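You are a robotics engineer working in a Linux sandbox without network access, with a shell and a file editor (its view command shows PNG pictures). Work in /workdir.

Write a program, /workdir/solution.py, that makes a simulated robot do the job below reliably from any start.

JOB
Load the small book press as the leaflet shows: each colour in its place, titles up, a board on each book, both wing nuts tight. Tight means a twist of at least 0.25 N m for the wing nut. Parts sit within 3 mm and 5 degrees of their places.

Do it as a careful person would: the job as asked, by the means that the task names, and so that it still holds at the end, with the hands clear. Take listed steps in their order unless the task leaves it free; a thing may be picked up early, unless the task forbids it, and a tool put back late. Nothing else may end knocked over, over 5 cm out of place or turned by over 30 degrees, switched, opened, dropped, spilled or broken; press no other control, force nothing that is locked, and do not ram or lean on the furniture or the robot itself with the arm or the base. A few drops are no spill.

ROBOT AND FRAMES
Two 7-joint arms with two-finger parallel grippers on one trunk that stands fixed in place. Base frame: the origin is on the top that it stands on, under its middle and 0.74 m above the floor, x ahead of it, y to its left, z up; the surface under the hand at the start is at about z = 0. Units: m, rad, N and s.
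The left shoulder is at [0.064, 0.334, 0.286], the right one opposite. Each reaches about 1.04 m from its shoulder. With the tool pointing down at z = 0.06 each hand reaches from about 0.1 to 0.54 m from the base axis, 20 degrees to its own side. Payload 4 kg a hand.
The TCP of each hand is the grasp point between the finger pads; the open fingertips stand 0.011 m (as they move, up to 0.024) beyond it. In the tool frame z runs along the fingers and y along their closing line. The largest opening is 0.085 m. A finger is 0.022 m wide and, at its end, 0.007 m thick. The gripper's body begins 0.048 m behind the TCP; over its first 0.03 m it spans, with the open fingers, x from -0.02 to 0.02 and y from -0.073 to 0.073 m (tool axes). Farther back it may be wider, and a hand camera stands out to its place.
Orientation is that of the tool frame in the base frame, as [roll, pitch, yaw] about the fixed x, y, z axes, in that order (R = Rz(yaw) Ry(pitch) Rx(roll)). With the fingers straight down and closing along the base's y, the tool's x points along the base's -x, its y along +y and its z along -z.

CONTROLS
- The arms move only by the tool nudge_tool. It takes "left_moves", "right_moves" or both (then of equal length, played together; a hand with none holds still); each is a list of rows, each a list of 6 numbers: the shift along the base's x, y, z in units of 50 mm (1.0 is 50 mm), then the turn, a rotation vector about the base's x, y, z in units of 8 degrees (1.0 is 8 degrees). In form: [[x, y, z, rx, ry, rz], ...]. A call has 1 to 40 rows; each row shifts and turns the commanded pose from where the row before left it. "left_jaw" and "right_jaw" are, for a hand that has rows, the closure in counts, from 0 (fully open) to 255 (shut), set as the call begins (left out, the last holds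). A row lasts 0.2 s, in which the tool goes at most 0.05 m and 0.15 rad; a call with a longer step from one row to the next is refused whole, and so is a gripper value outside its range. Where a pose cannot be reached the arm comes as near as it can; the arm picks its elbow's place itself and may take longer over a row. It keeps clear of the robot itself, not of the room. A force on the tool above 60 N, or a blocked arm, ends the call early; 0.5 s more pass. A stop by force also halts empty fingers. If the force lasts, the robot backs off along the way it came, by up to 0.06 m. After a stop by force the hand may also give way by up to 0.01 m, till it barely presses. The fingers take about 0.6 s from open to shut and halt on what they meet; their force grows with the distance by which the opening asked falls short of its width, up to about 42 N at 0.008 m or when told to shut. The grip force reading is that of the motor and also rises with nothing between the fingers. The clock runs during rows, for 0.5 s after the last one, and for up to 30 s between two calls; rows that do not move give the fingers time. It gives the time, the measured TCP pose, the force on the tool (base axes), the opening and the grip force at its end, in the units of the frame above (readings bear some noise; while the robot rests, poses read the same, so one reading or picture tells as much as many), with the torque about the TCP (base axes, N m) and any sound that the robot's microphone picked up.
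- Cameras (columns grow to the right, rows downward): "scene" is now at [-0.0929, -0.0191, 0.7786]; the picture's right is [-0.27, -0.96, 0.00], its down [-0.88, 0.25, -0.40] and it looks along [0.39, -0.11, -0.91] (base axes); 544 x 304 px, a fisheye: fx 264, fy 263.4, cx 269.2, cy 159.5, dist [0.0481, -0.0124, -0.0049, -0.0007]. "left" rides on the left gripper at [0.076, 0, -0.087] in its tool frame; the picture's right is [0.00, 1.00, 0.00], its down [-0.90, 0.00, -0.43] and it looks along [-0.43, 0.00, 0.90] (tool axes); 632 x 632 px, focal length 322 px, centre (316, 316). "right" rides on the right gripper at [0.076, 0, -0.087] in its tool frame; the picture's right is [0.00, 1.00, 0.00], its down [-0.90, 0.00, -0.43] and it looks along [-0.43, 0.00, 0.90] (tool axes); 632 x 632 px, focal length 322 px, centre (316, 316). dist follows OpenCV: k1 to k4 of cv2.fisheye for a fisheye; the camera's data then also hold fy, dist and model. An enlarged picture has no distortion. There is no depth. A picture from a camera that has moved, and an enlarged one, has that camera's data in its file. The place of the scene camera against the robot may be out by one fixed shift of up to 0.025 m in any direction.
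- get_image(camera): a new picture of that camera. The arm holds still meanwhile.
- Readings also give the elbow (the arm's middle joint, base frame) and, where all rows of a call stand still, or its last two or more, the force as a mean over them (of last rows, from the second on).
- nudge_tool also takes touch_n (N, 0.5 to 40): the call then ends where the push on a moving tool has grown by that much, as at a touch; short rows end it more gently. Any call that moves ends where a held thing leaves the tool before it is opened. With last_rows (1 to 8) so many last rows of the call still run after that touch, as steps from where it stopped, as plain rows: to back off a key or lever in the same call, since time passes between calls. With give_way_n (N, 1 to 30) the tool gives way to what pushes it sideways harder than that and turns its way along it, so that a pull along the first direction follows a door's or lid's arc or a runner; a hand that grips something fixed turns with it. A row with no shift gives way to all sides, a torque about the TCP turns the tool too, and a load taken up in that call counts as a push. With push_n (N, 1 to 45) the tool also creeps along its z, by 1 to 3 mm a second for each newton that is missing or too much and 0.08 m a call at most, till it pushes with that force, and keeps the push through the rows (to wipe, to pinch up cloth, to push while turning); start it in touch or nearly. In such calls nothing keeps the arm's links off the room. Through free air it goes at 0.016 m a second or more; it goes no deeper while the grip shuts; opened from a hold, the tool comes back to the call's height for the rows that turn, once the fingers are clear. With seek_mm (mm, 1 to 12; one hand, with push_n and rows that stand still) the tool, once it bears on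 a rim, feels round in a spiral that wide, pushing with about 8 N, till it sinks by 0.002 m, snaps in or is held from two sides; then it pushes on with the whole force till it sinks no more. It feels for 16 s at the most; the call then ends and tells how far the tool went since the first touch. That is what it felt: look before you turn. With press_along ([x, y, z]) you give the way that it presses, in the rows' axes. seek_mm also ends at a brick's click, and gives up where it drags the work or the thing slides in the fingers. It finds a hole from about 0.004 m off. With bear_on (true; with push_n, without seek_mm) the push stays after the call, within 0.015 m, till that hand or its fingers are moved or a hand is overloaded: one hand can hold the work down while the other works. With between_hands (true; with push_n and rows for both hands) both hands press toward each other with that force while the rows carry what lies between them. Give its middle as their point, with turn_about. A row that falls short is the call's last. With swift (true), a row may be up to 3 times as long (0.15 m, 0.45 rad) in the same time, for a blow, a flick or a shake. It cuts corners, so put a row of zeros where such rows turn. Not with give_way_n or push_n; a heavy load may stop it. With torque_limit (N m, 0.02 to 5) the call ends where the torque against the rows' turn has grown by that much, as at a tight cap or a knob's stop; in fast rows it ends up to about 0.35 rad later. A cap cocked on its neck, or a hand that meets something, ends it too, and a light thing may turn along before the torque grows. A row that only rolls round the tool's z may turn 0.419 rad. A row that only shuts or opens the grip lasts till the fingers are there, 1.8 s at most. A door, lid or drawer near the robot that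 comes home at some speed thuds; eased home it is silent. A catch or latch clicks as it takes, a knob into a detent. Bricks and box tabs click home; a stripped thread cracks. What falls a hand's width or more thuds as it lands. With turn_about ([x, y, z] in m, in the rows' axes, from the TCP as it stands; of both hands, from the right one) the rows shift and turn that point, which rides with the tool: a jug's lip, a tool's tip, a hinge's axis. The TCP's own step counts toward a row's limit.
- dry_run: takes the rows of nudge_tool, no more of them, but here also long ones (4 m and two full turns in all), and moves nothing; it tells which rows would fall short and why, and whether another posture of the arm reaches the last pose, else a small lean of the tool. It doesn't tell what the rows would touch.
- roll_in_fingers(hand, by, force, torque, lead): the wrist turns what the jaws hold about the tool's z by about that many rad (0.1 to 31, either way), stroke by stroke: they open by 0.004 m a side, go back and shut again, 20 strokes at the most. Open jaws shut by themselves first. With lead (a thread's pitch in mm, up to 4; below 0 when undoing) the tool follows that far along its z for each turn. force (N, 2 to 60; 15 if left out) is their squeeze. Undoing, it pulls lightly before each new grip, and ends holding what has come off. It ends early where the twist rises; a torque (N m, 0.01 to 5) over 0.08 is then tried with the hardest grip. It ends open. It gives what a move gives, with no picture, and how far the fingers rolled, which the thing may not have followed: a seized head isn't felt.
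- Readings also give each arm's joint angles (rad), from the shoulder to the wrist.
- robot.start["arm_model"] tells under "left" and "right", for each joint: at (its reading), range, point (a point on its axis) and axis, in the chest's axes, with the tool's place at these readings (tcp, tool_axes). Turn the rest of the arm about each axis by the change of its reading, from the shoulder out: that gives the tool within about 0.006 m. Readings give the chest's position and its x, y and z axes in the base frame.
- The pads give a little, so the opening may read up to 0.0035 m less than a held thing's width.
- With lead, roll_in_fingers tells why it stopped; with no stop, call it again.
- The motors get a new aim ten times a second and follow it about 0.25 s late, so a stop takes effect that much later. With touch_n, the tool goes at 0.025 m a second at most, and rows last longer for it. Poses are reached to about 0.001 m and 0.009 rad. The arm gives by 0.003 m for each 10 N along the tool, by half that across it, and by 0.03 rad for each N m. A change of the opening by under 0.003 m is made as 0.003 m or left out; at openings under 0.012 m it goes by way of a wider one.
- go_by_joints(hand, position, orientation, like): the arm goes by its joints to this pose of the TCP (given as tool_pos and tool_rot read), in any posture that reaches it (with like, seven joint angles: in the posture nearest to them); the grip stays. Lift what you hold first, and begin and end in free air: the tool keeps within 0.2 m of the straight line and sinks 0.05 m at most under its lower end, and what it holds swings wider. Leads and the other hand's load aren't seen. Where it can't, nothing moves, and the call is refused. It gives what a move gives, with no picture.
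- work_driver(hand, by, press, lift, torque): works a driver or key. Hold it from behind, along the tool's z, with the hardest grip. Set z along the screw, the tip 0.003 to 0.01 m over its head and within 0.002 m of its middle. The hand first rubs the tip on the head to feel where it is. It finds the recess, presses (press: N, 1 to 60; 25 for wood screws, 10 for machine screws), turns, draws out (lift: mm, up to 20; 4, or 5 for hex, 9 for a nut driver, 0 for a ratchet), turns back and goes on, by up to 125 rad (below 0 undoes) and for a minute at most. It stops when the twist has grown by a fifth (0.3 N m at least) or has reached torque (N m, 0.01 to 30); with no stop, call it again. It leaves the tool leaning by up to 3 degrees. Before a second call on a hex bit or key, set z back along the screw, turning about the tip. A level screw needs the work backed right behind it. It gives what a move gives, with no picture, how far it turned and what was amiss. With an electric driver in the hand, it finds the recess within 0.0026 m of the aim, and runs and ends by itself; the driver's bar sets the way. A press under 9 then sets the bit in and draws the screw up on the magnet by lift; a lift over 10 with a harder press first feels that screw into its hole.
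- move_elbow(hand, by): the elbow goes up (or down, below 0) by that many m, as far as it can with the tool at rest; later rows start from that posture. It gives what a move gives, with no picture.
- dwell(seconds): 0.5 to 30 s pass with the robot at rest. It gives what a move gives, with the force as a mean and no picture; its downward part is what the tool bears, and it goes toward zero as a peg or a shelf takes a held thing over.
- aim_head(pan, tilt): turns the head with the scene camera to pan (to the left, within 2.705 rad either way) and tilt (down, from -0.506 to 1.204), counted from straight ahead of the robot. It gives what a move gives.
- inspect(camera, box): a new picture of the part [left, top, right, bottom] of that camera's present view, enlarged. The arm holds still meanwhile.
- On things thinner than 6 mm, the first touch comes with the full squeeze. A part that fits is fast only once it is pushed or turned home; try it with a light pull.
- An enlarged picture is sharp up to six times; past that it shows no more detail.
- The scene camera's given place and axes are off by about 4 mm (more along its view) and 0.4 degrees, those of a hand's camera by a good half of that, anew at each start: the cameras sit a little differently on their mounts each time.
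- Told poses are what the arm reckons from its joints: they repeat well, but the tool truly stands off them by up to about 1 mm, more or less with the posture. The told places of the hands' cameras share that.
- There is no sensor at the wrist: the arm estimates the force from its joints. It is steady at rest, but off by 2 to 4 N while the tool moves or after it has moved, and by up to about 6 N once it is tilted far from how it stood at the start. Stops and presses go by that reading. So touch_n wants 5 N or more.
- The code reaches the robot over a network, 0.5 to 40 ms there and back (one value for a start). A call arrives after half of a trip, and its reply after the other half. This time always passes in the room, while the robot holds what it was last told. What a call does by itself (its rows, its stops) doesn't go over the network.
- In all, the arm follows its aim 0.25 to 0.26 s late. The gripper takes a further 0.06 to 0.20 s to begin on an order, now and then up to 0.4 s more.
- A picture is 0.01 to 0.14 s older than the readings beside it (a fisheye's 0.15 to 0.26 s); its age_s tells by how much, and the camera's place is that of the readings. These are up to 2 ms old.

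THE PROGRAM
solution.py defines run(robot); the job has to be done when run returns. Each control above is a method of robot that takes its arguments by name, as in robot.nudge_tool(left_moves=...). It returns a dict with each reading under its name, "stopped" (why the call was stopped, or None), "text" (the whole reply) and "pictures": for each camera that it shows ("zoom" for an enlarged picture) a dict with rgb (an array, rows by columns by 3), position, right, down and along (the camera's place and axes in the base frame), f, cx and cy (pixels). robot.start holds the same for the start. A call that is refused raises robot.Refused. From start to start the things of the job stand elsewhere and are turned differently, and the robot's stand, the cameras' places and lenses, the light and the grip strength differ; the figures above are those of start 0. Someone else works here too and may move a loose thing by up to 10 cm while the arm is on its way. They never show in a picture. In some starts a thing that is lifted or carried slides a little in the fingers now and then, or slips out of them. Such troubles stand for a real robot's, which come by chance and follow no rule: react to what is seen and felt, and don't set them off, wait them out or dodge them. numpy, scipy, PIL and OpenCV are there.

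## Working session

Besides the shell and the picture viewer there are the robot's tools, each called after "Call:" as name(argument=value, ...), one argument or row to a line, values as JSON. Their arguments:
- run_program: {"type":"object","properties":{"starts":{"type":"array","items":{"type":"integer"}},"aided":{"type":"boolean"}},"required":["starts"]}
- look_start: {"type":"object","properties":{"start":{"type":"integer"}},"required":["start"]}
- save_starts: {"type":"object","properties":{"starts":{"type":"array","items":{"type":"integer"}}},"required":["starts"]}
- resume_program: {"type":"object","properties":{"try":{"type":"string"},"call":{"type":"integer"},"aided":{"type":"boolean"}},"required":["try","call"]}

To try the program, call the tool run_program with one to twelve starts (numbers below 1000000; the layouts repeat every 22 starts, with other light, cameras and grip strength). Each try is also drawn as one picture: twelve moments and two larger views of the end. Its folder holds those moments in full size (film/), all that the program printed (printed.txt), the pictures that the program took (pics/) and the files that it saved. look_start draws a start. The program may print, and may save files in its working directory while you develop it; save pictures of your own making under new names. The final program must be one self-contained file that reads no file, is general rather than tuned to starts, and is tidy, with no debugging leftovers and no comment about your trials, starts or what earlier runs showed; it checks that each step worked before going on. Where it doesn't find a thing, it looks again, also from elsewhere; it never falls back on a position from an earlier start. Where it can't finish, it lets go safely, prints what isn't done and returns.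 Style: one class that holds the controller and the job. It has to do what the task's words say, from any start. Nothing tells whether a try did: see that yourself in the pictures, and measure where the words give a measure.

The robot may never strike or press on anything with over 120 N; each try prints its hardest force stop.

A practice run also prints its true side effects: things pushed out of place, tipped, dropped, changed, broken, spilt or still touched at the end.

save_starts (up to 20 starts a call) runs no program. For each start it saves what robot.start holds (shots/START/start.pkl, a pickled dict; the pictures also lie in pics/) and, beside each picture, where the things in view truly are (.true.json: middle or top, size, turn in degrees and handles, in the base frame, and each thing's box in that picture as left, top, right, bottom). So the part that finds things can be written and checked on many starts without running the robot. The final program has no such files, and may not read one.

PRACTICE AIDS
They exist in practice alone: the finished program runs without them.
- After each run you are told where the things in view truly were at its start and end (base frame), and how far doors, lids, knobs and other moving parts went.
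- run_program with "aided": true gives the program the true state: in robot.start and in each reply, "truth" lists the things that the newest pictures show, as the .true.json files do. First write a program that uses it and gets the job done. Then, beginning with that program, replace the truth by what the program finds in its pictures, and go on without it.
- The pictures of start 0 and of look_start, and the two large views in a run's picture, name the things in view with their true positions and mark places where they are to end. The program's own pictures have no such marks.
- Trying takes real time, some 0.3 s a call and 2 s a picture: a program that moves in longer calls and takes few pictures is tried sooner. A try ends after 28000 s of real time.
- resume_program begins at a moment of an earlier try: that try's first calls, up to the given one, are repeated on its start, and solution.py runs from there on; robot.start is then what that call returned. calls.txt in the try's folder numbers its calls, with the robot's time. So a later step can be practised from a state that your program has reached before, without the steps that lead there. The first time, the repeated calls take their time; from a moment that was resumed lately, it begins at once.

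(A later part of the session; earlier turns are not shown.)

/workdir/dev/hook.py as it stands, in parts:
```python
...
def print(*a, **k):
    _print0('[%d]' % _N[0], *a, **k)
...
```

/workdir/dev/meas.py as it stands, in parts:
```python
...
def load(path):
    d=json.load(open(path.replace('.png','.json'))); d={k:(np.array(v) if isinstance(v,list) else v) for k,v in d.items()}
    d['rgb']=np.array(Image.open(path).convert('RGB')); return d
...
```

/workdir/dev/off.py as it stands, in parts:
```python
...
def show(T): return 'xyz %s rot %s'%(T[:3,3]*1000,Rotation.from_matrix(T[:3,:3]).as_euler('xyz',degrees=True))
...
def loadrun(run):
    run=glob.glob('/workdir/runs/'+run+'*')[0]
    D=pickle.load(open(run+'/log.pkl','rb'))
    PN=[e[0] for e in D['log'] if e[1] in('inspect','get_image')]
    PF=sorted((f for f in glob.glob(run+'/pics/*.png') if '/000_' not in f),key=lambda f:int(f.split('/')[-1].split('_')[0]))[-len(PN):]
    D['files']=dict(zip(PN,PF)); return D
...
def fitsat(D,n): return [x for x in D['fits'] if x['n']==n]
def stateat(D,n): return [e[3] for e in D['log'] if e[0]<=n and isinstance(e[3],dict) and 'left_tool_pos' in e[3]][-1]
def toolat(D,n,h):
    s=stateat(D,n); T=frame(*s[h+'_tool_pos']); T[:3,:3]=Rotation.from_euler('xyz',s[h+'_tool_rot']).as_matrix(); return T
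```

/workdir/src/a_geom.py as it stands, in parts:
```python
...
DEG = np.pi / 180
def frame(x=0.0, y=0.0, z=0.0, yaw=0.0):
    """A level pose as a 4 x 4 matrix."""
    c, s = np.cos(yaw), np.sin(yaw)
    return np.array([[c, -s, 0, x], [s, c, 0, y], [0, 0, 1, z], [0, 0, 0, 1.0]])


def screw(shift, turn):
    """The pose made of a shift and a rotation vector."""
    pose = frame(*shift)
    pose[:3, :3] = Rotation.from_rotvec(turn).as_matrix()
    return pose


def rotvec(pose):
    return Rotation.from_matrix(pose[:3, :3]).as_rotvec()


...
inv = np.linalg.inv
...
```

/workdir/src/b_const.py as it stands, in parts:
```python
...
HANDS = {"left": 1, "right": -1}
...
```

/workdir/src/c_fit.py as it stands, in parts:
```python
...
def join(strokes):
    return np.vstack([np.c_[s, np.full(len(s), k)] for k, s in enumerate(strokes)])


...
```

Call:
resume_program(
  try="017_start8",
  call=398,
  aided=true,
)

```text
start 8: the program ran to its end; ended at 1040 s after 297 calls; force stops 0; side effects: none; picture: runs/018_start8/film.png
truly, at the start (base frame, m): small book press middle [0.364, -0.134, 0.066], turned -92.0 degrees; miniature book middle [0.37, 0.17, 0.011], turned -88.0 degrees; pressing board middle [0.272, -0.328, 0.009], turned -92.0 degrees; miniature book middle [0.272, 0.252, 0.011], turned -93.0 degrees; pressing board middle [0.272, -0.41, 0.009], turned -89.0 degrees; miniature book middle [0.272, 0.088, 0.011], turned -89.0 degrees; pressing board middle [0.272, -0.492, 0.009], turned -87.0 degrees; miniature book middle [0.37, 0.088, 0.011], turned -88.0 degrees; pressing board middle [0.37, -0.328, 0.009], turned -92.0 degrees; miniature book middle [0.272, 0.17, 0.011], turned -93.0 degrees; pressing board middle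 [0.37, -0.41, 0.009], turned -89.0 degrees; miniature book middle [0.37, 0.252, 0.011], turned -89.0 degrees; pressing board middle [0.37, -0.492, 0.009], turned -87.0 degrees; press beam middle [0.453, -0.41, 0.013], turned -90.0 degrees; steel collar middle [0.45, 0.195, 0.009], turned -90.0 degrees; steel collar middle [0.45, 0.145, 0.009], turned -90.0 degrees
truly, at the end (base frame, m): small book press middle [0.364, -0.134, 0.066], turned -92.0 degrees; pressing board middle [0.364, -0.176, 0.086], turned -92.0 degrees; miniature book middle [0.364, -0.177, 0.029], turned -92.0 degrees; pressing board middle [0.367, -0.091, 0.086], turned -92.0 degrees; miniature book middle [0.365, -0.178, 0.052], turned -91.0 degrees; pressing board middle [0.364, -0.175, 0.063], turned -92.0 degrees; miniature book middle [0.363, -0.177, 0.075], turned -92.0 degrees; pressing board middle [0.364, -0.177, 0.04], turned -92.0 degrees; press beam middle [0.365, -0.134, 0.1], turned 88.0 degrees; steel collar middle [0.361, -0.236, 0.113], turned -122.0 degrees; steel collar middle [0.368, -0.032, 0.113], turned -123.0 degrees; wing nut middle [0.367, -0.032, 0.13], turned 149.0 degrees; wing nut middle [0.36, -0.236, 0.13], turned -154.0 degrees; leaflet middle [0.603, -0.122, 0.133], turned -90.0 degrees; board tray middle [0.355, -0.41, 0.005], turned -90.0 degrees; book tray middle [0.355, 0.17, 0.005], turned -90.0 degrees
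[435] nut 1 free 0.16+-0.01 | 11.13:0.20+-0.01 w20.5 | 11.25:0.18+-0.01 w20.5 | 11.38:0.21+-0.01 w20.5 | 11.50:0.18+-0.02 w20.5 [0.3, 0.2, 2.0]
[438]     [('small boo', [0.364, -0.134, 0.066], -92.0, 0, {'foot_top_z': [0.0, 0.132]}), ('press bea', [0.364, -0.135, 0.1], 88.0, 0, {'foot_top_z': [0.091, 0.109]})]
[475] nut 0 free 0.15+-0.01 | 11.13:0.14+-0.01 w20.5 | 11.25:0.08+-0.00 w20.5 | 11.38:0.07+-0.01 w20.5 | 11.50:0.20+-0.01 w20.5 [1.7, -1.8, 2.0]
[478]     [('small boo', [0.364, -0.134, 0.066], -92.0, 0, {'foot_top_z': [0.0, 0.132]}), ('press bea', [0.364, -0.135, 0.1], 88.0, 0, {'foot_top_z': [0.091, 0.109]})]
[515] nut 1 free 0.19+-0.01 | 11.63:0.30+-0.02 w20.5 | 11.75:0.20+-0.02 w20.5 | 11.88:0.32+-0.04 w20.5 | 12.00:0.34+-0.02 w20.5 [-1.5, -0.8, 1.7]
[518]     [('small boo', [0.364, -0.134, 0.066], -92.0, 0, {'foot_top_z': [0.0, 0.132]}), ('press bea', [0.365, -0.134, 0.1], 88.0, 0, {'foot_top_z': [0.091, 0.109]})]
[555] nut 0 free 0.20+-0.01 | 11.62:0.22+-0.03 w20.5 | 11.75:0.17+-0.01 w20.5 | 11.87:0.13+-0.02 w20.5 | 12.00:0.24+-0.01 w20.5 [2.2, -1.7, 1.5]
[558]     [('small boo', [0.364, -0.134, 0.066], -92.0, 0, {'foot_top_z': [0.0, 0.132]}), ('press bea', [0.365, -0.134, 0.1], 88.0, 0, {'foot_top_z': [0.091, 0.109]})]
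[598] nut 1 free 0.19+-0.01 | 12.13:0.38+-0.06 w20.9 | 12.25:0.50+-0.07 w21.3 | 12.37:0.88+-0.11 w21.7 | 12.49:0.99+-0.11 w23.9 [-0.4, -3.0, 3.2]
[601]     [('small boo', [0.364, -0.134, 0.066], -92.0, 0, {'foot_top_z': [0.0, 0.132]}), ('press bea', [0.365, -0.134, 0.1], 88.0, 0, {'foot_top_z': [0.09, 0.109]})]
[638] nut 0 free 0.29+-0.01 | 12.12:0.43+-0.06 w20.9 | 12.24:0.40+-0.04 w20.9 | 12.37:0.50+-0.09 w21.3 | 12.49:0.56+-0.07 w21.3 [0.0, -0.9, 1.8]
[641]     [('small boo', [0.364, -0.134, 0.066], -92.0, 0, {'foot_top_z': [0.0, 0.132]}), ('press bea', [0.365, -0.134, 0.1], 88.0, 0, {'foot_top_z': [0.09, 0.109]})]
[658] nut 1 free 0.25+-0.01 | 12.61:1.36+-0.14 w29.6 [1.1, 1.0, 1.6]
[661]     [('small boo', [0.364, -0.134, 0.066], -92.0, 0, {'foot_top_z': [0.0, 0.132]}), ('press bea', [0.365, -0.134, 0.1], 88.0, 0, {'foot_top_z': [0.09, 0.109]})]
[692] nut 0 free 0.10+-0.01 | 12.61:0.60+-0.08 w21.3 | 12.73:0.73+-0.08 w21.7 | 12.85:0.91+-0.06 w21.7 [-1.3, -0.3, 1.7]
[695]     [('small boo', [0.364, -0.134, 0.066], -92.0, 0, {'foot_top_z': [0.0, 0.132]}), ('press bea', [0.365, -0.134, 0.1], 88.0, 0, {'foot_top_z': [0.091, 0.109]})]
calls 695 cpu 1
```

```bash
cd /workdir && python3 - <<'EOF'
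import pickle,numpy as np
D=pickle.load(open('/workdir/runs/018_start8/log.pkl','rb'))
line=''
for n,name,k,r in D['log']:
    if n<560 or name!='nudge_tool': continue
    m=np.array(k['left_moves'])
    if np.abs(m).sum()>0 or 'left_jaw' in k:
        print(line); line='%d %s yaw %.1f:'%(n,np.round(m.sum(0)[[2,5]]*[50,8]),np.degrees(r['left_tool_rot'][2]))
    line+=' %.2f(%.1f,%.0f)'%(r['left_wrist_torque'][2],r['left_grip_width']*1000,r['left_grip_force'])
print(line)
print([e[3]['text'][-200:] for e in D['log'] if 'sound' in e[3].get('text','') or 'hear' in e[3].get('text','')][:3])
EOF
```

```text
560 [-30.   0.] yaw 87.3: 0.27(57.8,0)
561 [0. 0.] yaw 87.9: 0.23(57.8,0)
562 [ 0. -0.] yaw 87.5: 0.18(57.8,0)
563 [0. 0.] yaw 87.6: 0.17(57.8,0) 0.19(57.8,0) 0.20(57.8,0) 0.17(57.8,0) 0.20(57.8,0) 0.17(57.8,0) 0.18(57.8,0)
570 [0. 0.] yaw 87.7: 0.24(20.9,21)
571 [  0. -22.] yaw 65.4: 0.52(20.9,21) 0.38(20.9,21) 0.33(20.9,21) 0.42(20.9,21) 0.48(20.9,21) 0.36(20.9,21) 0.30(20.9,21)
578 [  0. -22.] yaw 43.4: 0.64(21.3,21) 0.55(21.3,21) 0.60(21.3,21) 0.46(21.3,21) 0.49(21.3,21) 0.51(21.3,21) 0.39(21.3,21)
585 [  0. -22.] yaw 21.2: 1.18(21.7,20) 0.93(21.7,21) 1.04(21.7,20) 0.94(21.7,20) 0.90(21.7,21) 0.75(21.7,20) 0.72(21.7,20)
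592 [  0. -22.] yaw -0.4: 1.35(23.9,21) 1.11(23.9,21) 1.16(23.9,20) 0.98(23.9,20) 0.91(23.9,21) 0.90(23.9,21) 0.86(23.9,20)
599 [0. 0.] yaw -2.5: 0.28(57.8,0)
600 [50.  0.] yaw -2.4: 0.17(57.8,0)
602 [-19.  91.] yaw 87.9: 0.21(57.8,0)
603 [-29.   0.] yaw 88.3: 0.30(57.8,0) 0.30(57.8,0) 0.31(57.8,0) 0.28(57.8,0) 0.29(57.8,0) 0.30(57.8,0) 0.28(57.8,0)
610 [0. 0.] yaw 88.4: 0.26(20.5,21)
611 [  0. -22.] yaw 66.2: 0.58(20.9,21) 0.40(20.9,21) 0.47(20.9,21) 0.43(20.9,21) 0.54(20.9,21) 0.34(20.9,21) 0.38(20.9,21)
618 [  0. -22.] yaw 43.7: 0.54(21.3,21) 0.44(21.3,21) 0.45(20.9,21) 0.38(20.9,21) 0.36(20.9,21) 0.41(20.9,21) 0.35(20.9,21)
625 [  0. -22.] yaw 21.5: 0.70(21.3,21) 0.65(21.3,21) 0.59(21.3,21) 0.52(21.3,21) 0.42(21.3,21) 0.38(21.3,21) 0.46(21.3,21)
632 [  0. -22.] yaw -0.8: 0.81(21.3,21) 0.69(21.3,20) 0.53(21.3,20) 0.62(21.3,21) 0.50(21.3,21) 0.48(21.3,21) 0.55(21.3,20)
639 [0. 0.] yaw -1.6: 0.27(58.5,0)
640 [50.  0.] yaw -1.6: 0.09(58.5,0)
642 [-22.   2.] yaw 0.0: 0.21(58.5,0)
643 [-30.  -0.] yaw 0.0: 0.19(58.5,0)
644 [ 0. -0.] yaw -0.1: 0.26(58.5,0) 0.25(58.5,0) 0.24(58.5,0) 0.26(58.5,0) 0.26(58.5,0) 0.25(58.5,0) 0.24(58.5,0)
651 [0. 0.] yaw 1.0: 0.81(22.4,20)
652 [  0. -22.] yaw -19.8: 1.62(29.6,21) 1.58(29.6,21) 1.52(29.6,20) 1.24(29.6,21) 1.33(29.6,21) 1.31(29.6,21) 1.18(29.6,21)
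659 [0. 0.] yaw -22.7: 0.16(57.8,0)
660 [50. -0.] yaw -22.7: 0.26(57.8,0)
662 [-18.  23.] yaw 0.1: 0.30(57.8,0)
663 [-30.  -0.] yaw 0.1: 0.16(57.8,0)
664 [-0. -0.] yaw -0.3: 0.10(57.8,0) 0.08(57.8,0) 0.11(57.8,0) 0.09(57.8,0) 0.09(57.8,0) 0.11(57.8,0) 0.12(57.8,0)
671 [0. 0.] yaw -0.1: 0.24(20.9,21)
672 [  0. -22.] yaw -21.4: 0.79(21.7,20) 0.63(21.7,21) 0.70(21.7,20) 0.66(21.7,21) 0.55(21.3,20) 0.62(21.3,20) 0.47(21.3,21)
679 [  0. -22.] yaw -43.7: 0.87(21.7,21) 0.81(21.7,21) 0.80(21.7,21) 0.75(21.7,21) 0.76(21.7,21) 0.64(21.7,21) 0.60(21.7,20)
686 [  0. -22.] yaw -66.1: 1.13(22.0,21) 1.01(21.7,21) 0.95(21.7,20) 0.92(21.7,21) 0.85(21.7,21) 0.89(21.7,21) 0.85(21.7,21)
693 [0. 0.] yaw -67.6: 0.20(58.5,0)
694 [50. -0.] yaw -67.6: 0.17(58.5,0)
[]
```

```bash
cd /workdir && python3 dev/rep.py 017_start8 l 134 144 | cut -c1-200; python3 dev/rep.py 014_start1 l 137 139 | cut -c1-200; python3 dev/rep.py 015_start2 l 191 193 | cut -c1-200; python3 - <<'EOF'
import pickle,numpy as np
D=pickle.load(open('/workdir/runs/017_start8/log.pkl','rb'))
for n,name,k,r in D['log']:
    if n in (135,144) and 'truth' in r:
        th=r['truth']; th=th['things'] if isinstance(th,dict) else th
        print(n,[(t['centre'],t['yaw'],t['tilt']) for t in th if 'board' in t['name']])
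    if n==139: print(r['text'][-500:])
EOF
cat runs/017_start8/calls.txt | sed -n 137,142p | cut -c1-200
```

```text
134 r 20 d [ -95.5 -399.3  -54.8] [-0.1 -3.   5. ] {'right_jaw': 57} -> [ 293.8 -491.7   96.9] [179.9   8.    3.4] w67.3 F [0.5, -0.9, 0.2] T [0.12, 0.09, -0.08] 
135 inspect {'camera': 'right', 'box': [233, 225, 399, 391]} 
136 r 3 d [  0.4  -0.  -53.2] [ 0.1  0.  -0.1] {} -> [ 294.7 -491.5   42.8] [-180.     8.1    3. ] w67.3 F [0.2, -2.6, -0.5] T [0.43, 0.03, -0.09] 
137 r 7 d [ -0.5  -0.2 -16.1] [ 0.  -0.1  0.3] {'touch_n': 7} -> [ 294.3 -491.4   27.6] [-180.     8.2    3.5] w67.3 F [-0.8, -1.1, -0.8] T [0.12, -0.01, -0.15] 
138 r 3 d [0. 0. 0.] [0. 0. 0.] {'right_jaw': 117} -> [ 294.3 -491.4   27.7] [-180.     8.1    3.5] w55.9 F [-0.5, -1.1, -0.3] T [0.11, 0.0, -0.15] 
139 r 17 d [ 90.9 314.3 163.3] [-0.   0.1 -4.7] {} -> [ 294.  -491.   141.2] [179.9   8.    3.5] w46.0 F [-0.2, -1.7, -1.8] T [0.12, 0.06, -0.15] stopped in row 4 (right hand): the held thing left the
140 l 3 d [0. 0. 0.] [0. 0. 0.] {'left_jaw': 0} -> [329.8 195.3 269.2] [180.   -0.1   0. ] w85.1 F [0.1, -1.4, 0.2] T [0.03, -0.21, 0.11] 
141 get_image {'camera': 'left'} 
142 r 3 d [0. 0. 0.] [0. 0. 0.] {'right_jaw': 87} -> [ 294.  -491.   141.1] [180.    8.2   3.5] w55.9 F [-0.3, -1.7, -1.6] T [0.12, 0.05, -0.16] 
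143 r 7 d [ 36.   25.9 128.8] [ 0.3 -8.  -3.5] {'right_jaw': 0} -> [ 330.1 -464.7  270.6] [-180.    0.    0.] w85.1 F [0.3, -2.0, -2.5] T [0.2, 0.12, -0.07] 
144 get_image {'camera': 'right'} 
137 r 7 d [ -0.1  -0.5 -16.5] [-0.2 -0.3 -0.1] {'touch_n': 7} -> [ 295.9 -493.3   27.1] [179.9   7.9   3. ] w64.7 F [0.3, 0.2, -0.1] T [0.06, -0.08, 0.12] 
138 r 3 d [0. 0. 0.] [0. 0. 0.] {'right_jaw': 117} -> [ 296.  -493.3   27.3] [179.9   7.9   3. ] w56.0 F [0.6, -0.7, 0.5] T [0.16, -0.06, 0.11] 
139 r 17 d [ 24.5 316.1 162.7] [  0.   0. -42.] {} -> [ 296.1 -493.1  189.3] [179.9   7.8   3. ] w45.9 F [1.7, 0.0, -0.3] T [-0.01, 0.1, 0.07] stopped in row 6 (right hand): the held thing left the to
191 r 7 d [ -0.3  -0.2 -16.9] [ 0.2 -0.1  0.2] {'touch_n': 7} -> [ 391.6 -336.1   28. ] [179.8   8.1  -1.7] w66.8 F [-0.8, 0.5, -0.5] T [-0.07, -0.06, 0.1] 
192 r 3 d [0. 0. 0.] [0. 0. 0.] {'right_jaw': 117} -> [ 391.5 -336.1   28. ] [179.8   8.2  -1.7] w56.0 F [-0.8, 0.3, -0.4] T [-0.03, -0.03, 0.1] 
193 r 15 d [-81.8 261.5 162. ] [-0. -0. 61.] {} -> [ 391.9 -336.3  189. ] [179.7   7.9  -1.7] w46.0 F [0.5, 0.1, 1.1] T [-0.02, 0.0, -0.09] stopped in row 6 (right hand): the held thing left the tool;
135 [([0.272, -0.328, 0.009], -92.0, 0), ([0.366, -0.091, 0.063], -92.0, 0), ([0.272, -0.492, 0.009], -87.0, 0), ([0.37, -0.328, 0.009], -92.0, 0), ([0.365, -0.091, 0.041], -92.0, 0), ([0.363, -0.177, 0.041], -92.0, 0)]

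right_wrist_torque: [0.12, 0.06, -0.15]
right_grip_width: 0.046
right_grip_force: 0.0
right_joint angles: [-0.372, 0.283, 0.183, 2.169, 0.042, 0.808, 0.581]
right_elbow: [0.1681, -0.3779, 0.6903]
right joints allow a turn about the tool's z of: [5.236, -4.014]
chest position: [-0.0, 0.0002, 0.2857]
chest axes: [[1.0, 0.0, 0.0], [0.0, 1.0, 0.0], [0.0, 0.0, 1.0]]
head pan, tilt: [-0.585, 0.983]
stopped in row 4 (right hand): the held thing left the tool; the commanded pose is now the measured one
144 [([0.272, -0.328, 0.009], -92.0, 0), ([0.366, -0.091, 0.063], -92.0, 0), ([0.28, -0.491, 0.009], -89.0, 0), ([0.37, -0.328, 0.009], -92.0, 0), ([0.365, -0.091, 0.041], -92.0, 0), ([0.363, -0.177, 0.041], -92.0, 0)]
137 226.5 s nudge_tool
138 228.0 s nudge_tool
139 229.3 s nudge_tool
140 230.4 s nudge_tool
141 230.5 s get_image
142 233.1 s nudge_tool
```

```bash
cd /workdir && ls shots | tr '\n' ' '; ls shots/0 shots/0/pics; python3 - <<'EOF'
import json,glob,numpy as np
for s in range(22):
    T={}
    for f in glob.glob(f'/workdir/shots/{s}/pics/*.true.json'):
        d=json.load(open(f)); d=d['things'] if isinstance(d,dict) else d
        for t in d: T.setdefault(t['name'],t)
    if s==0:
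        for n,t in T.items(): print(n,{k:v for k,v in t.items() if k not in('name','box')})
    def f(n):
        t=T.get(n); return '%s %.3f %.3f %4.0f'%(n[:7],t['centre'][0],t['centre'][1],t['yaw']) if t else n[:7]+' -'
    print(s,' | '.join(f(n) for n in ('small book press','leaflet','book tray','board tray')))
EOF
```

```text
0 1 10 11 12 13 14 15 16 17 18 19 2 20 21 22 23 3 4 5 6 7 8 9 shots/0:
pics
start.pkl

shots/0/pics:
000_left.json
000_left.png
000_left.true.json
000_right.json
000_right.png
000_right.true.json
000_scene.json
000_scene.png
000_scene.true.json
small book press {'centre': [0.363, -0.128, 0.066], 'size': [0.24, 0.11, 0.132], 'yaw': -91.0, 'tilt': 0, 'foot_top_z': [0.0, 0.132]}
miniature book {'centre': [0.37, 0.17, 0.011], 'size': [0.052, 0.072, 0.014], 'yaw': -88.0, 'tilt': 0, 'foot_top_z': [0.004, 0.018]}
pressing board {'centre': [0.272, -0.328, 0.009], 'size': [0.056, 0.074, 0.009], 'yaw': -92.0, 'tilt': 0, 'foot_top_z': [0.004, 0.013]}
press beam {'centre': [0.453, -0.41, 0.013], 'size': [0.236, 0.034, 0.018], 'yaw': -90.0, 'tilt': 0, 'foot_top_z': [0.004, 0.022]}
steel collar {'centre': [0.45, 0.195, 0.009], 'size': [0.024, 0.024, 0.009], 'yaw': -90.0, 'tilt': 0, 'foot_top_z': [0.004, 0.013]}
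0 small b 0.363 -0.128  -91 | leaflet - | book tr - | board t -
1 small b 0.328 -0.129 -129 | leaflet - | book tr - | board t -
2 small b 0.334 -0.116  149 | leaflet - | book tr - | board t -
3 small b 0.352 0.204  -38 | leaflet - | book tr - | board t -
4 small b 0.306 -0.188  -23 | leaflet - | book tr - | board t -
5 small b 0.357 -0.136  176 | leaflet - | book tr - | board t -
6 small b 0.363 -0.110   59 | leaflet - | book tr - | board t -
7 small b 0.377 -0.128  -83 | leaflet - | book tr - | board t -
8 small b 0.364 -0.134  -92 | leaflet - | book tr - | board t -
9 small b 0.304 -0.160  117 | leaflet - | book tr - | board t -
10 small b 0.375 -0.130 -101 | leaflet - | book tr - | board t -
11 small b 0.339 -0.132   28 | leaflet - | book tr - | board t -
12 small b 0.322 -0.137 -144 | leaflet - | book tr - | board t -
13 small b 0.375 -0.134  -86 | leaflet - | book tr - | board t -
14 small b 0.311 -0.128  -30 | leaflet - | book tr - | board t -
15 small b 0.329 -0.069   25 | leaflet - | book tr - | board t -
16 small b 0.372 -0.116  -85 | leaflet - | book tr - | board t -
17 small b 0.353 -0.144 -173 | leaflet - | book tr - | board t -
18 small b 0.326 -0.156 -164 | leaflet - | book tr - | board t -
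19 small b 0.351 -0.144  177 | leaflet - | book tr - | board t -
20 small b 0.299 -0.121 -155 | leaflet - | book tr - | board t -
21 small b 0.313 -0.100 -162 | leaflet - | book tr - | board t -
```

```bash
cd /workdir && python3 - <<'EOF'
from PIL import Image
S=[3,4,5,15]
W=Image.new('RGB',(1500,1000))
for k,s in enumerate(S):
    W.paste(Image.open(f'shots/{s}/pics/000_left.png').resize((375,375)),(375*k,0))
    W.paste(Image.open(f'shots/{s}/pics/000_right.png').resize((375,375)),(375*k,375))
    W.paste(Image.open(f'shots/{s}/pics/000_scene.png').resize((375,210)),(375*k,750))
W.crop((0,0,1500,960)).save('dev/m.png')
EOF
python3 - <<'EOF'
import json,glob,numpy as np
for s in range(22):
    T={}
    for f in glob.glob(f'/workdir/shots/{s}/pics/*.true.json'):
        d=json.load(open(f)); d=d['things'] if isinstance(d,dict) else d
        for t in d: T[(t['name'],tuple(t['centre']))]=t
    out=[]
    for n in ('miniature book','pressing board','press beam','steel collar','wing nut'):
        P=np.array([t['centre'] for t in T.values() if t['name']==n])
        if len(P): out.append('%s%d x %.2f..%.2f y %.2f..%.2f'%(n.split()[1][:3],len(P),P[:,0].min(),P[:,0].max(),P[:,1].min(),P[:,1].max()))
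    print(s,' | '.join(out))
EOF
```

```text
0 boo6 x 0.27..0.37 y 0.09..0.25 | boa6 x 0.27..0.37 y -0.49..-0.33 | bea1 x 0.45..0.45 y -0.41..-0.41 | col2 x 0.45..0.45 y 0.14..0.20
1 boo6 x 0.27..0.37 y 0.09..0.25 | boa6 x 0.27..0.37 y -0.49..-0.33 | bea1 x 0.45..0.45 y -0.41..-0.41 | col2 x 0.45..0.45 y 0.14..0.20
2 boo6 x 0.27..0.36 y 0.08..0.25 | boa6 x 0.27..0.37 y -0.50..-0.34 | bea1 x 0.45..0.45 y -0.42..-0.42 | col2 x 0.44..0.45 y 0.14..0.19
3 boo6 x 0.27..0.37 y 0.39..0.55 | boa6 x 0.26..0.36 y -0.19..-0.02 | bea1 x 0.44..0.44 y -0.10..-0.10 | col2 x 0.45..0.45 y 0.45..0.49
4 boo6 x 0.26..0.36 y 0.03..0.20 | boa6 x 0.23..0.35 y -0.55..-0.37 | bea1 x 0.42..0.42 y -0.48..-0.48 | col2 x 0.44..0.44 y 0.08..0.13
5 boo6 x 0.27..0.37 y 0.04..0.20 | boa6 x 0.27..0.37 y -0.54..-0.38 | bea1 x 0.45..0.45 y -0.46..-0.46 | col2 x 0.45..0.45 y 0.10..0.14
6 boo6 x 0.27..0.37 y 0.09..0.25 | boa6 x 0.26..0.37 y -0.49..-0.32 | bea1 x 0.44..0.44 y -0.40..-0.40 | col2 x 0.45..0.45 y 0.14..0.20
7 boo6 x 0.26..0.38 y 0.07..0.24 | boa6 x 0.27..0.37 y -0.49..-0.33 | bea1 x 0.45..0.45 y -0.41..-0.41 | col2 x 0.44..0.44 y 0.13..0.18
8 boo6 x 0.27..0.37 y 0.09..0.25 | boa6 x 0.27..0.37 y -0.49..-0.33 | bea1 x 0.45..0.45 y -0.41..-0.41 | col2 x 0.45..0.45 y 0.14..0.20
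9 boo6 x 0.27..0.37 y 0.04..0.20 | boa6 x 0.26..0.36 y -0.54..-0.37 | bea1 x 0.44..0.44 y -0.45..-0.45 | col2 x 0.45..0.45 y 0.10..0.14
10 boo6 x 0.27..0.37 y 0.09..0.25 | boa6 x 0.25..0.35 y -0.50..-0.33 | bea1 x 0.43..0.43 y -0.42..-0.42 | col2 x 0.45..0.45 y 0.14..0.20
11 boo6 x 0.25..0.35 y 0.07..0.24 | boa6 x 0.24..0.35 y -0.48..-0.31 | bea1 x 0.43..0.43 y -0.40..-0.40 | col2 x 0.43..0.43 y 0.13..0.18
12 boo6 x 0.25..0.35 y 0.08..0.24 | boa6 x 0.27..0.37 y -0.49..-0.33 | bea1 x 0.45..0.45 y -0.41..-0.41 | col2 x 0.43..0.43 y 0.13..0.18
13 boo6 x 0.26..0.36 y 0.07..0.24 | boa6 x 0.25..0.36 y -0.50..-0.33 | bea1 x 0.43..0.43 y -0.43..-0.43 | col2 x 0.43..0.44 y 0.13..0.18
14 boo6 x 0.26..0.36 y 0.08..0.25 | boa6 x 0.25..0.36 y -0.49..-0.32 | bea1 x 0.43..0.43 y -0.42..-0.42 | col2 x 0.44..0.44 y 0.13..0.18
15 boo6 x 0.25..0.35 y 0.12..0.28 | boa6 x 0.25..0.36 y -0.45..-0.28 | bea1 x 0.44..0.44 y -0.37..-0.37 | col2 x 0.43..0.43 y 0.18..0.23
16 boo6 x 0.27..0.37 y 0.09..0.25 | boa6 x 0.25..0.35 y -0.50..-0.33 | bea1 x 0.43..0.43 y -0.42..-0.42 | col2 x 0.45..0.45 y 0.14..0.20
17 boo6 x 0.25..0.35 y 0.08..0.24 | boa6 x 0.26..0.36 y -0.49..-0.33 | bea1 x 0.44..0.44 y -0.41..-0.41 | col2 x 0.43..0.43 y 0.14..0.19
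18 boo6 x 0.26..0.36 y 0.07..0.24 | boa6 x 0.26..0.36 y -0.49..-0.32 | bea1 x 0.44..0.44 y -0.40..-0.40 | col2 x 0.44..0.44 y 0.13..0.18
19 boo6 x 0.25..0.36 y 0.07..0.23 | boa6 x 0.25..0.36 y -0.50..-0.32 | bea1 x 0.43..0.43 y -0.43..-0.43 | col2 x 0.43..0.43 y 0.13..0.18
20 boo6 x 0.27..0.37 y 0.09..0.25 | boa6 x 0.26..0.36 y -0.47..-0.30 | bea1 x 0.44..0.44 y -0.40..-0.40 | col2 x 0.45..0.45 y 0.14..0.20
21 boo6 x 0.25..0.36 y 0.07..0.24 | boa6 x 0.27..0.37 y -0.49..-0.33 | bea1 x 0.45..0.45 y -0.41..-0.41 | col2 x 0.43..0.44 y 0.14..0.19
```

View /workdir/dev/m.png

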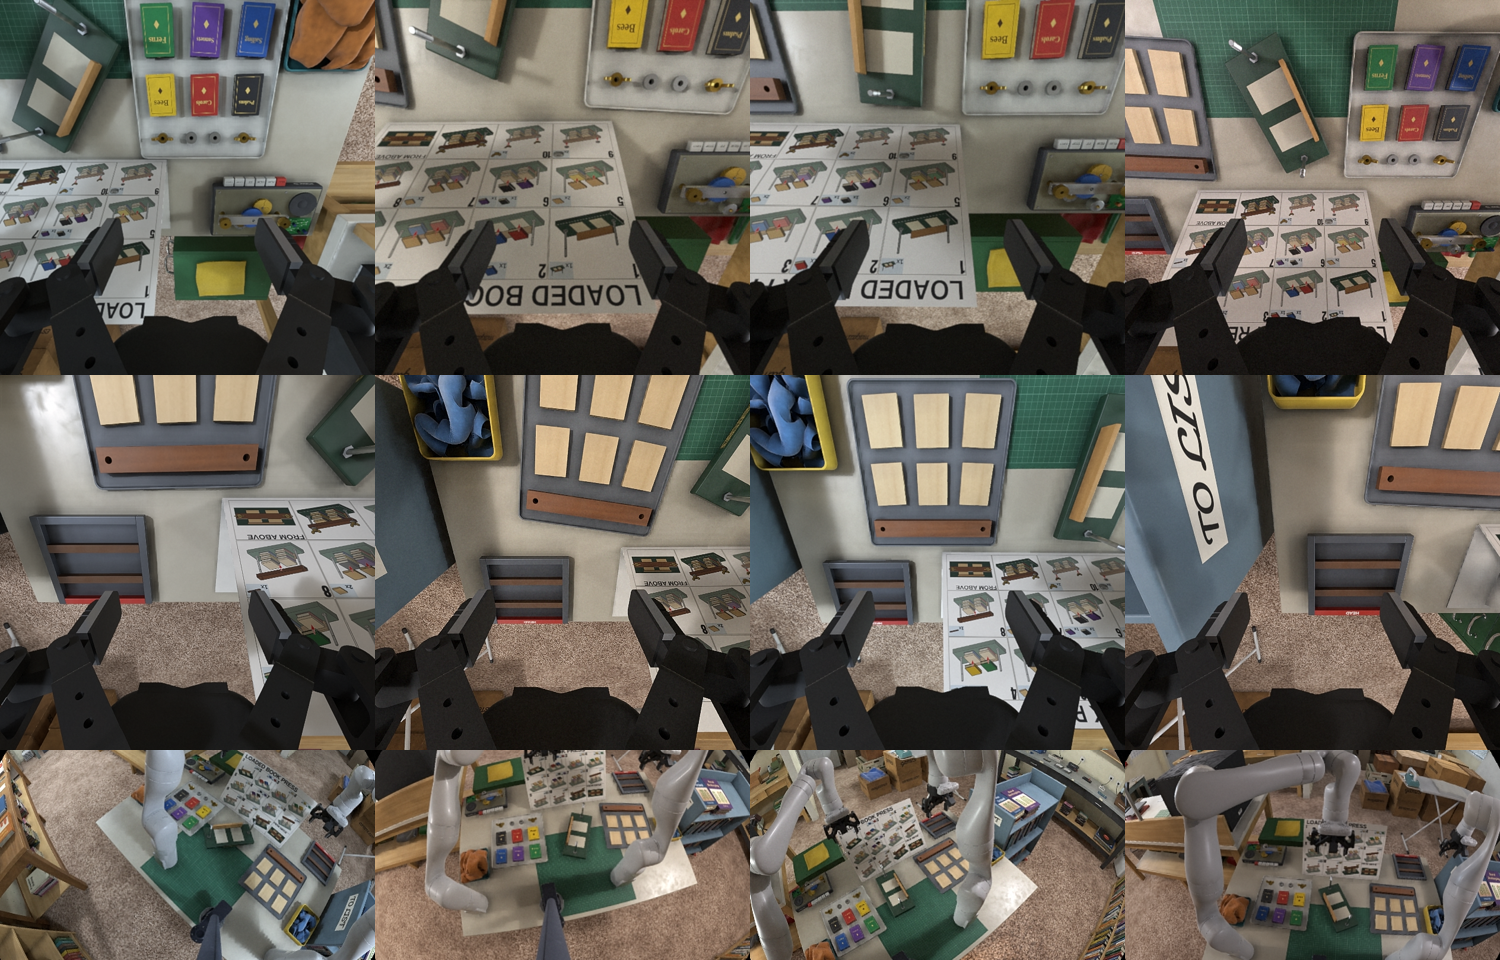

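```bash
cd /workdir && python3 dev/rep.py 017_start8 l 105 118 | cut -c1-170; python3 dev/rep.py 017_start8 c3 107 112 114 118; cat > dev/t7.py <<'EOF'
exec(open('/workdir/dev/off.py').read())
D=loadrun('017_start8')
for n in (107,112,114,118):
    for x in fitsat(D,n):
        T=toolat(D,n,'left')
        print(n,x['model'][:11],'%.2f'%x['support'],'moved',show(inv(x['start'])@x['pose']),'| in tool',show(inv(T)@x['pose']) if 'cover' in x['model'] else '', 'doubt',x['doubt']*1000)
EOF
python3 dev/t7.py
```

```text
105 l 9 d [  54.9  -50.6 -170.4] [ 0.6  8.1 -4.1] {'left_jaw': 69} -> [385.4 145.4  99.4] [-179.6    8.    -4.2] w62.3 F [-0.6, -1.2, 0.3] T [0.03, -0.21, 0.03] 
106 inspect {'camera': 'left', 'box': [237, 222, 401, 386]} 
107 l 3 d [  0.    0.9 -48.3] [-0.4  0.1 -0.1] {} -> [385.  146.8  51.3] [179.9   8.1  -4.3] w62.3 F [-0.4, -2.4, 0.4] T [0.29, -0.2, -0.08] 
108 l 9 d [  0.4  -0.5 -22.2] [ 0.1 -0.1 -0.1] {'touch_n': 7} -> [386.  145.2  28.6] [179.9   8.1  -4.8] w62.3 F [-0.6, -1.4, 1.2] T [0.22, -0.21, 0.18] 
109 l 3 d [0. 0. 0.] [0. 0. 0.] {'left_jaw': 129} -> [385.9 145.3  28.6] [179.9   8.1  -4.8] w52.1 F [-0.6, -1.0, 1.8] T [0.2, -0.24, 0.18] 
110 l 17 d [   1.1 -324.7  160.9] [-0.1  0.1  1.9] {} -> [ 387.5 -180.   189.6] [179.7   8.1  -2.6] w52.1 F [0.2, -1.5, -0.7] T [0.2, -0.1, 0.05] 
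111 get_image {'camera': 'left'} 
112 l 8 d [  -0.1    2.3 -113.5] [0.1 0.9 1.4] {} -> [ 386.9 -176.8   76. ] [179.8   8.9  -1.3] w52.1 F [0.4, -0.5, 1.1] T [0.09, -0.17, 0.05] 
113 inspect {'camera': 'left', 'box': [235, 310, 405, 480]} 
114 l 2 d [ 1.2 -0.7 -1.1] [-0.1  0.2  0.1] {} -> [ 388.2 -177.9   75. ] [179.8   8.9  -1.3] w52.1 F [0.0, -2.3, 0.2] T [0.24, -0.23, 0.14] 
115 l 9 d [-0.1  0.4 -7.1] [-0.1  0.2  0.1] {'touch_n': 7} -> [ 389.  -178.6   70.3] [179.8   9.5  -0.9] w52.1 F [-0.2, 0.2, 5.5] T [0.05, 0.02, 0.15] 
116 l 3 d [0. 0. 0.] [0. 0. 0.] {'left_jaw': 75} -> [ 389.  -178.6   70.4] [179.8   9.6  -0.9] w60.0 F [-0.5, -0.6, 0.9] T [0.0, -0.2, 0.19] 
117 l 5 d [ 0.9 -1.1 72.5] [0.1 0.6 0.2] {} -> [ 389.7 -179.3  140.9] [180.    9.9  -0.8] w60.0 F [0.7, -1.3, 0.5] T [-0.02, 0.05, 0.06] 
118 inspect {'camera': 'left', 'box': [30, 55, 460, 485]} 
no picture 107
no picture 112
no picture 114
118 press_model 0.94 moved xyz [-0.29 -0.04 -0.33] rot [-0.02 -0.   -0.09] | in tool  doubt [0.17 0.17 0.3  1.81 1.78 2.02]
118 cover_model 0.98 moved xyz [1.93 2.25 0.5 ] rot [ 0.01 -0.02  1.21] | in tool xyz [-8.47 -0.47 98.75] rot [-170.11   -0.05   90.22] doubt [0.1  0.33 0.42 4.01 4.76 4.48]
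```

View /workdir/dev/m.png

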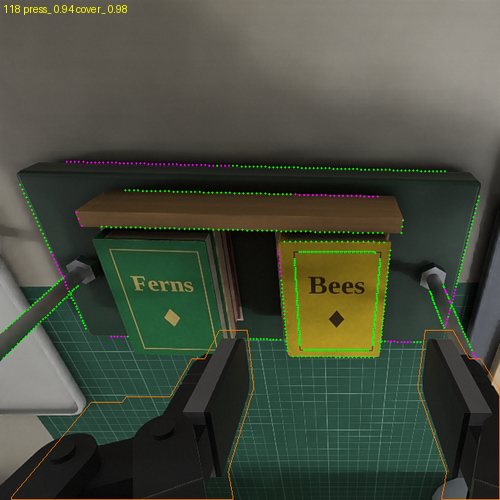

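```bash
cd /workdir && cat > dev/t8.py <<'EOF'
exec(open('/workdir/dev/off.py').read())
import collections
def pose(s,h):
    T=frame(*s[h+'_tool_pos']); T[:3,:3]=Rotation.from_euler('xyz',s[h+'_tool_rot']).as_matrix(); return T
for run in sys.argv[1:]:
    D=loadrun(run); aim={h:pose(D['start'],h) for h in HANDS}; E=collections.defaultdict(list)
    for n,name,k,r in D['log']:
        if name!='nudge_tool' or n>270: continue
        h='left' if 'left_moves' in k else 'right'
        rows=np.array(k[h+'_moves'])*np.repeat([0.05,8*DEG],3)
        for row in rows: aim[h]=screw(aim[h][:3,3]+row[:3],row[3:])@screw([0,0,0],rotvec(aim[h]))
        if r['stopped']: aim[h]=pose(r,h); continue
        T=pose(r,h); e=np.r_[(T[:3,3]-aim[h][:3,3])*1000,rotvec(T@inv(aim[h]))/DEG]
        d=np.linalg.norm(rows.sum(0)[:3])*1000
        typ='jaw' if d==0 else 'guard' if 'touch_n' in k else 'short' if d<8 else 'long'
        E[h,typ].append(e)
        if 110<=n<=117: print(n,typ,e)
    for key in sorted(E):
        a=np.array(E[key]); print(run,key,len(a),'mean',a.mean(0),'sd',a.std(0))
EOF
python3 dev/t8.py 017_start8 015_start5
```

```text
110 long [ 1.05 -0.63 -0.4  -0.16 -0.08 -0.15]
112 long [ 0.58  0.29 -0.52 -0.19 -0.17 -0.16]
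114 short [ 0.65 -0.07 -0.4  -0.1  -0.32 -0.28]
115 guard [ 1.52 -1.13  2.03  0.    0.16 -0.06]
116 jaw [ 1.52 -1.13  2.13  0.01  0.27 -0.06]
117 long [ 1.35 -0.77  0.1   0.07 -0.04 -0.2 ]
017_start8 ('left', 'guard') 20 mean [ 0.58 -0.91  1.22 -0.02 -0.1  -0.27] sd [0.56 0.51 1.43 0.13 0.13 0.18]
017_start8 ('left', 'jaw') 19 mean [ 0.57 -0.65  0.82  0.01 -0.06 -0.2 ] sd [0.56 0.49 1.49 0.12 0.13 0.15]
017_start8 ('left', 'long') 53 mean [ 0.4  -0.3   0.45 -0.02 -0.1  -0.24] sd [0.54 0.63 1.   0.17 0.1  0.17]
017_start8 ('left', 'short') 13 mean [ 0.69 -0.3   0.5  -0.06 -0.14 -0.24] sd [0.45 0.53 1.02 0.14 0.13 0.16]
017_start8 ('right', 'guard') 15 mean [-0.38  0.18  0.68  0.02  0.04  0.  ] sd [1.34 0.8  1.12 0.15 0.18 0.2 ]
017_start8 ('right', 'jaw') 17 mean [-0.67  0.3   0.72 -0.01  0.05 -0.01] sd [1.16 0.58 1.15 0.16 0.12 0.16]
017_start8 ('right', 'long') 45 mean [-1.01  0.2  -0.2   0.03 -0.02  0.02] sd [1.21 0.66 0.46 0.12 0.12 0.16]
017_start8 ('right', 'short') 9 mean [-0.81  0.22 -0.38  0.04 -0.02  0.11] sd [1.12 0.36 0.4  0.09 0.19 0.18]
111 long [-0.85  0.27  0.58 -0.12 -0.12 -0.03]
112 guard [-0.34 -0.25  0.24 -0.08 -0.1  -0.08]
113 jaw [-0.34 -0.25  0.34 -0.08 -0.1  -0.08]
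114 long [-1.85 -0.28  0.24  0.2  -0.11 -0.26]
116 long [-1.41 -0.45  0.51  0.29  0.02 -0.15]
015_start5 ('left', 'guard') 23 mean [-1.36  0.08  0.51  0.   -0.04 -0.12] sd [0.99 1.05 1.42 0.24 0.18 0.23]
015_start5 ('left', 'jaw') 26 mean [-0.83  0.19  0.2   0.08 -0.01 -0.05] sd [0.91 1.67 1.19 0.36 0.17 0.27]
015_start5 ('left', 'long') 53 mean [-1.1   0.09 -0.18 -0.08 -0.02 -0.04] sd [0.98 0.96 0.47 0.19 0.15 0.22]
015_start5 ('left', 'short') 13 mean [-0.44  0.25 -0.52  0.1  -0.02  0.08] sd [0.92 1.67 0.29 0.35 0.13 0.27]
015_start5 ('right', 'guard') 12 mean [-0.23  0.39  1.04 -0.11 -0.07  0.09] sd [0.66 0.53 1.08 0.2  0.18 0.15]
015_start5 ('right', 'jaw') 15 mean [-0.15  0.14  0.83 -0.05 -0.02  0.02] sd [0.5  0.5  1.17 0.17 0.15 0.1 ]
015_start5 ('right', 'long') 42 mean [-0.56  0.31  0.36  0.06 -0.03  0.01] sd [0.65 0.64 0.59 0.17 0.14 0.16]
015_start5 ('right', 'short') 10 mean [-0.08  1.03  0.2  -0.08 -0.1   0.14] sd [0.52 0.45 0.36 0.18 0.12 0.17]
```

```bash
cd /workdir && cat > dev/t9.py <<'EOF'
exec(open('/workdir/dev/off.py').read())
for run in sys.argv[1:]:
    D=loadrun(run); out=[]
    for x in D['fits']:
        n=x['n']; s=stateat(D,n)
        if x['model'].startswith(('press','PressL','patch')): continue
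        for h in HANDS:
            T=toolat(D,n,h); p=inv(T)@x['start']
            if np.linalg.norm(p[:3,3])<0.04 and s[h+'_grip_force']>5:
                d=inv(x['start'])@x['pose']; e=np.r_[d[:3,3]*1000,rotvec(d)/DEG]
                if np.abs(e[:3]).max()>1.5 or np.abs(e[3:]).max()>2 or x['support']<0.6: out.append('%d %s %.2f %s'%(n,x['model'][:5],x['support'],np.round(e,1)))
    print(run); print('\n'.join(out))
EOF
python3 dev/t9.py 014_start1 015_start2 015_start5 015_start8 016_start8 017_start8
```

```text
014_start1

015_start2

015_start5
243 nut_m 0.85 [-0.  -0.7  0.7 -0.1 -0.3  3.2]
015_start8
58 slab_ 1.00 [-2.   0.8  0.3 -0.1 -0.1 -0.4]
016_start8
76 slab_ 1.00 [-1.8  0.8  0.1 -0.2 -0.   0.3]
104 cover 0.78 [ 0.3 -1.2 -1.7  1.2 -0.1  0.5]
119 slab_ 1.00 [-1.8  1.5 -0.2 -0.2 -0.1  0.1]
132 slab_ 1.00 [-1.8  0.6  0.2 -0.2 -0.1  0.2]
174 slab_ 1.00 [-1.9  0.7  0.1 -0.2 -0.1 -0.2]
017_start8
33 cover 1.00 [-0.5 -0.5 -1.3 -2.8  0.   0.4]
45 cover 0.86 [ 0.3 -1.5 -1.4  2.4  0.  -0.3]
47 cover 0.93 [ 0.1  0.6 -0.5  2.7 -0.2  0.6]
128 slab_ 0.97 [-0.8  1.2 -2.4 -1.7 -0.1  0.1]
```

```bash
cd /workdir && python3 dev/rep.py 017_start8 c3 330 398 334
```

```text
no picture 334
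```

View /workdir/dev/m.png

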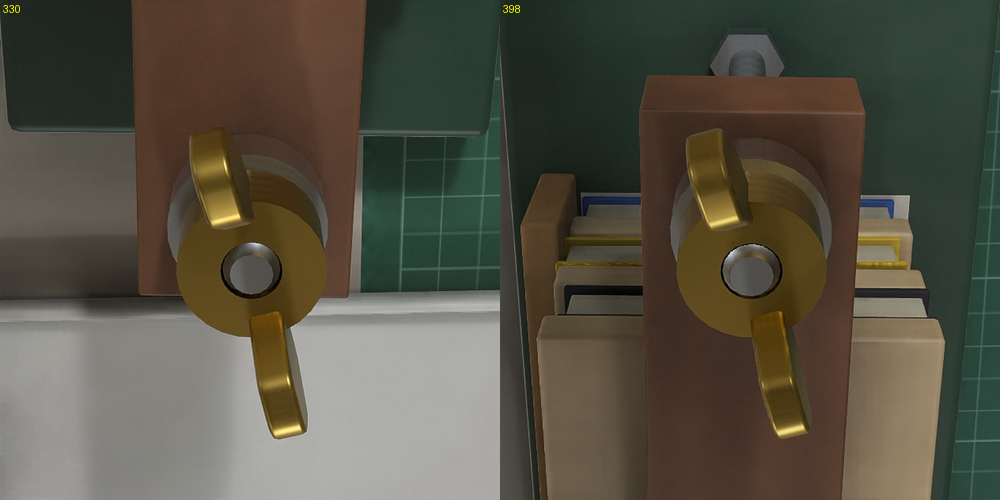

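```bash
cd /workdir && python3 dev/rep.py 016_start8 l 372 372 | cut -c1-200; python3 dev/rep.py 015_start8 l 364 364 | cut -c1-200;  python3 dev/rep.py 015_start8 l 370 370 | cut -c1-200; python3 dev/rep.py 015_start5 l 348 348 | cut -c1-200; grep -l dry_run runs/*/calls.txt; grep -h -A12 -i "dry" runs/00[3-6]*/printed.txt | cut -c1-400 | head -30
```

```text
372 r 13 d [  -4.8 -246.  -169.7] [ 0.  -0.  22.7] {'right_jaw': 163} -> [ 326.2 -699.9  191. ] [173.6   0.3  22.9] w30.8 F [-1.2, 3.5, 5.0] T [-0.44, -0.16, -0.02] stopped in row 12 (right hand): the
364 r 13 d [  -4.8 -247.6 -169.5] [-0.  -0.1 23.1] {'right_jaw': 163} -> [ 326.  -700.2  190.9] [173.7   0.4  23.6] w30.8 F [0.2, 1.9, -0.3] T [-0.33, 0.14, -0.19] stopped in row 11 (right hand): the 
370 r 13 d [  -9.3 -246.2 -170.2] [-0.1  0.2 12.4] {'right_jaw': 163} -> [ 322.3 -699.   191.2] [174.2   0.2  12. ] w28.1 F [1.5, -0.3, -0.2] T [0.04, 0.13, -0.08] stopped in row 11 (right hand): the 
348 r 16 d [   2.7 -239.7 -169. ] [  0.   -0.  -84.9] {'right_jaw': 163} -> [ 334.9 -705.7  132.2] [-179.7   -2.2  -85. ] w31.2 F [2.4, 2.2, 1.8] T [-0.38, 0.31, -0.1] stopped in row 16 (right hand): 
runs/007_start3/calls.txt
runs/007_start7/calls.txt
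```

```bash
cd /workdir && grep -n -A8 "dry_run" runs/007_start3/solution.py | head -40; cut -c1-300 runs/007_start3/printed.txt | head -12; python3 - <<'EOF'
import pickle
s=pickle.load(open('/workdir/shots/0/start.pkl','rb'))
for h in ('left','right'):
    m=s['arm_model'][h]
    for j in (m['joints'] if isinstance(m,dict) and 'joints' in m else m): print(h,j)
    if isinstance(m,dict): print({k:v for k,v in m.items() if k!='joints'})
EOF
```

```text
120:            r=robot.dry_run(right_moves=[[0,0,1,0,0,0],[0,0,0,0,0,20],[12,0,0,0,0,0]]); print({k:v for k,v in r.items() if k!='truth'})
121-    pickle.dump(d.log,open('data.pkl','wb'))
{'stopped': None, 'text': 'right hand would fall short: row 3 (row 3: joint 4 at its end (1 is at the shoulder); short by 0.276 m and 0.0 rad; no clear posture reaches the last pose from here)', 'right hand would fall short': 'row 3 (row 3: joint 4 at its end (1 is at the shoulder); short by 0.276 m
left at
left range
left point
left axis
left slides
left tcp
left tool_axes
{'at': [0.73531, 0.86481, 0.07243, 0.58067, -0.05533, 1.69681, 2.4466], 'range': [[-3.05433, 3.05433], [-2.19911, 2.19911], [-3.05433, 3.05433], [0.03491, 2.53073], [-3.05433, 3.05433], [-2.04204, 2.04204], [-3.05433, 3.05433]], 'point': [[0.06, 0.33, -0.1283], [0.0636, 0.334, 0.0], [0.1866, 0.2313, 0.1365], [0.3013, 0.119, 0.2726], [0.456, -0.0184, 0.2986], [0.5366, -0.0859, 0.3119], [0.5366, -0.086, 0.1445]], 'axis': [[0.0, 0.0, -1.0], [0.6709, 0.7416, 0.0], [0.5644, -0.5105, 0.6487], [0.6343, 0.7711, 0.0551], [0.7617, -0.6355, 0.126], [0.6406, 0.7679, 0.0003], [0.0004, 0.0, -1.0]], 'slides': [False, False, False, False, False, False, False], 'tcp': [0.5366, -0.086, 0.0024], 'tool_axes': [[-1.0, 0.0002, -0.0004], [0.0002, 1.0, 0.0], [0.0004, 0.0, -1.0]]}
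right at
right range
right point
right axis
right slides
right tcp
right tool_axes
{'at': [0.20543, 0.31119, 0.79308, 1.62857, -0.22794, 1.29835, -2.51607], 'range': [[-3.05433, 3.05433], [-2.19911, 2.19911], [-3.05433, 3.05433], [0.03491, 2.53073], [-3.05433, 3.05433], [-2.04204, 2.04204], [-3.05433, 3.05433]], 'point': [[0.06, -0.33, -0.1283], [0.0611, -0.3353, 0.0], [0.1255, -0.3284, 0.2003], [0.1918, -0.31, 0.3992], [0.3579, -0.4222, 0.3417], [0.4407, -0.4818, 0.3131], [0.4407, -0.4817, 0.1457]], 'axis': [[0.0, 0.0, 1.0], [-0.204, 0.979, 0.0], [-0.2997, -0.0625, -0.952], [0.5209, 0.8253, -0.2181], [-0.7807, 0.5639, 0.2694], [0.5854, 0.8107, -0.0005], [0.0005, 0.0003, 1.0]], 'slides': [False, False, False, False, False, False, False], 'tcp': [0.4406, -0.4818, 0.0036], 'tool_axes': [[-1.0, -0.0001, 0.0005], [-0.0001, 1.0, -0.0003], [-0.0005, -0.0003, -1.0]]}
```

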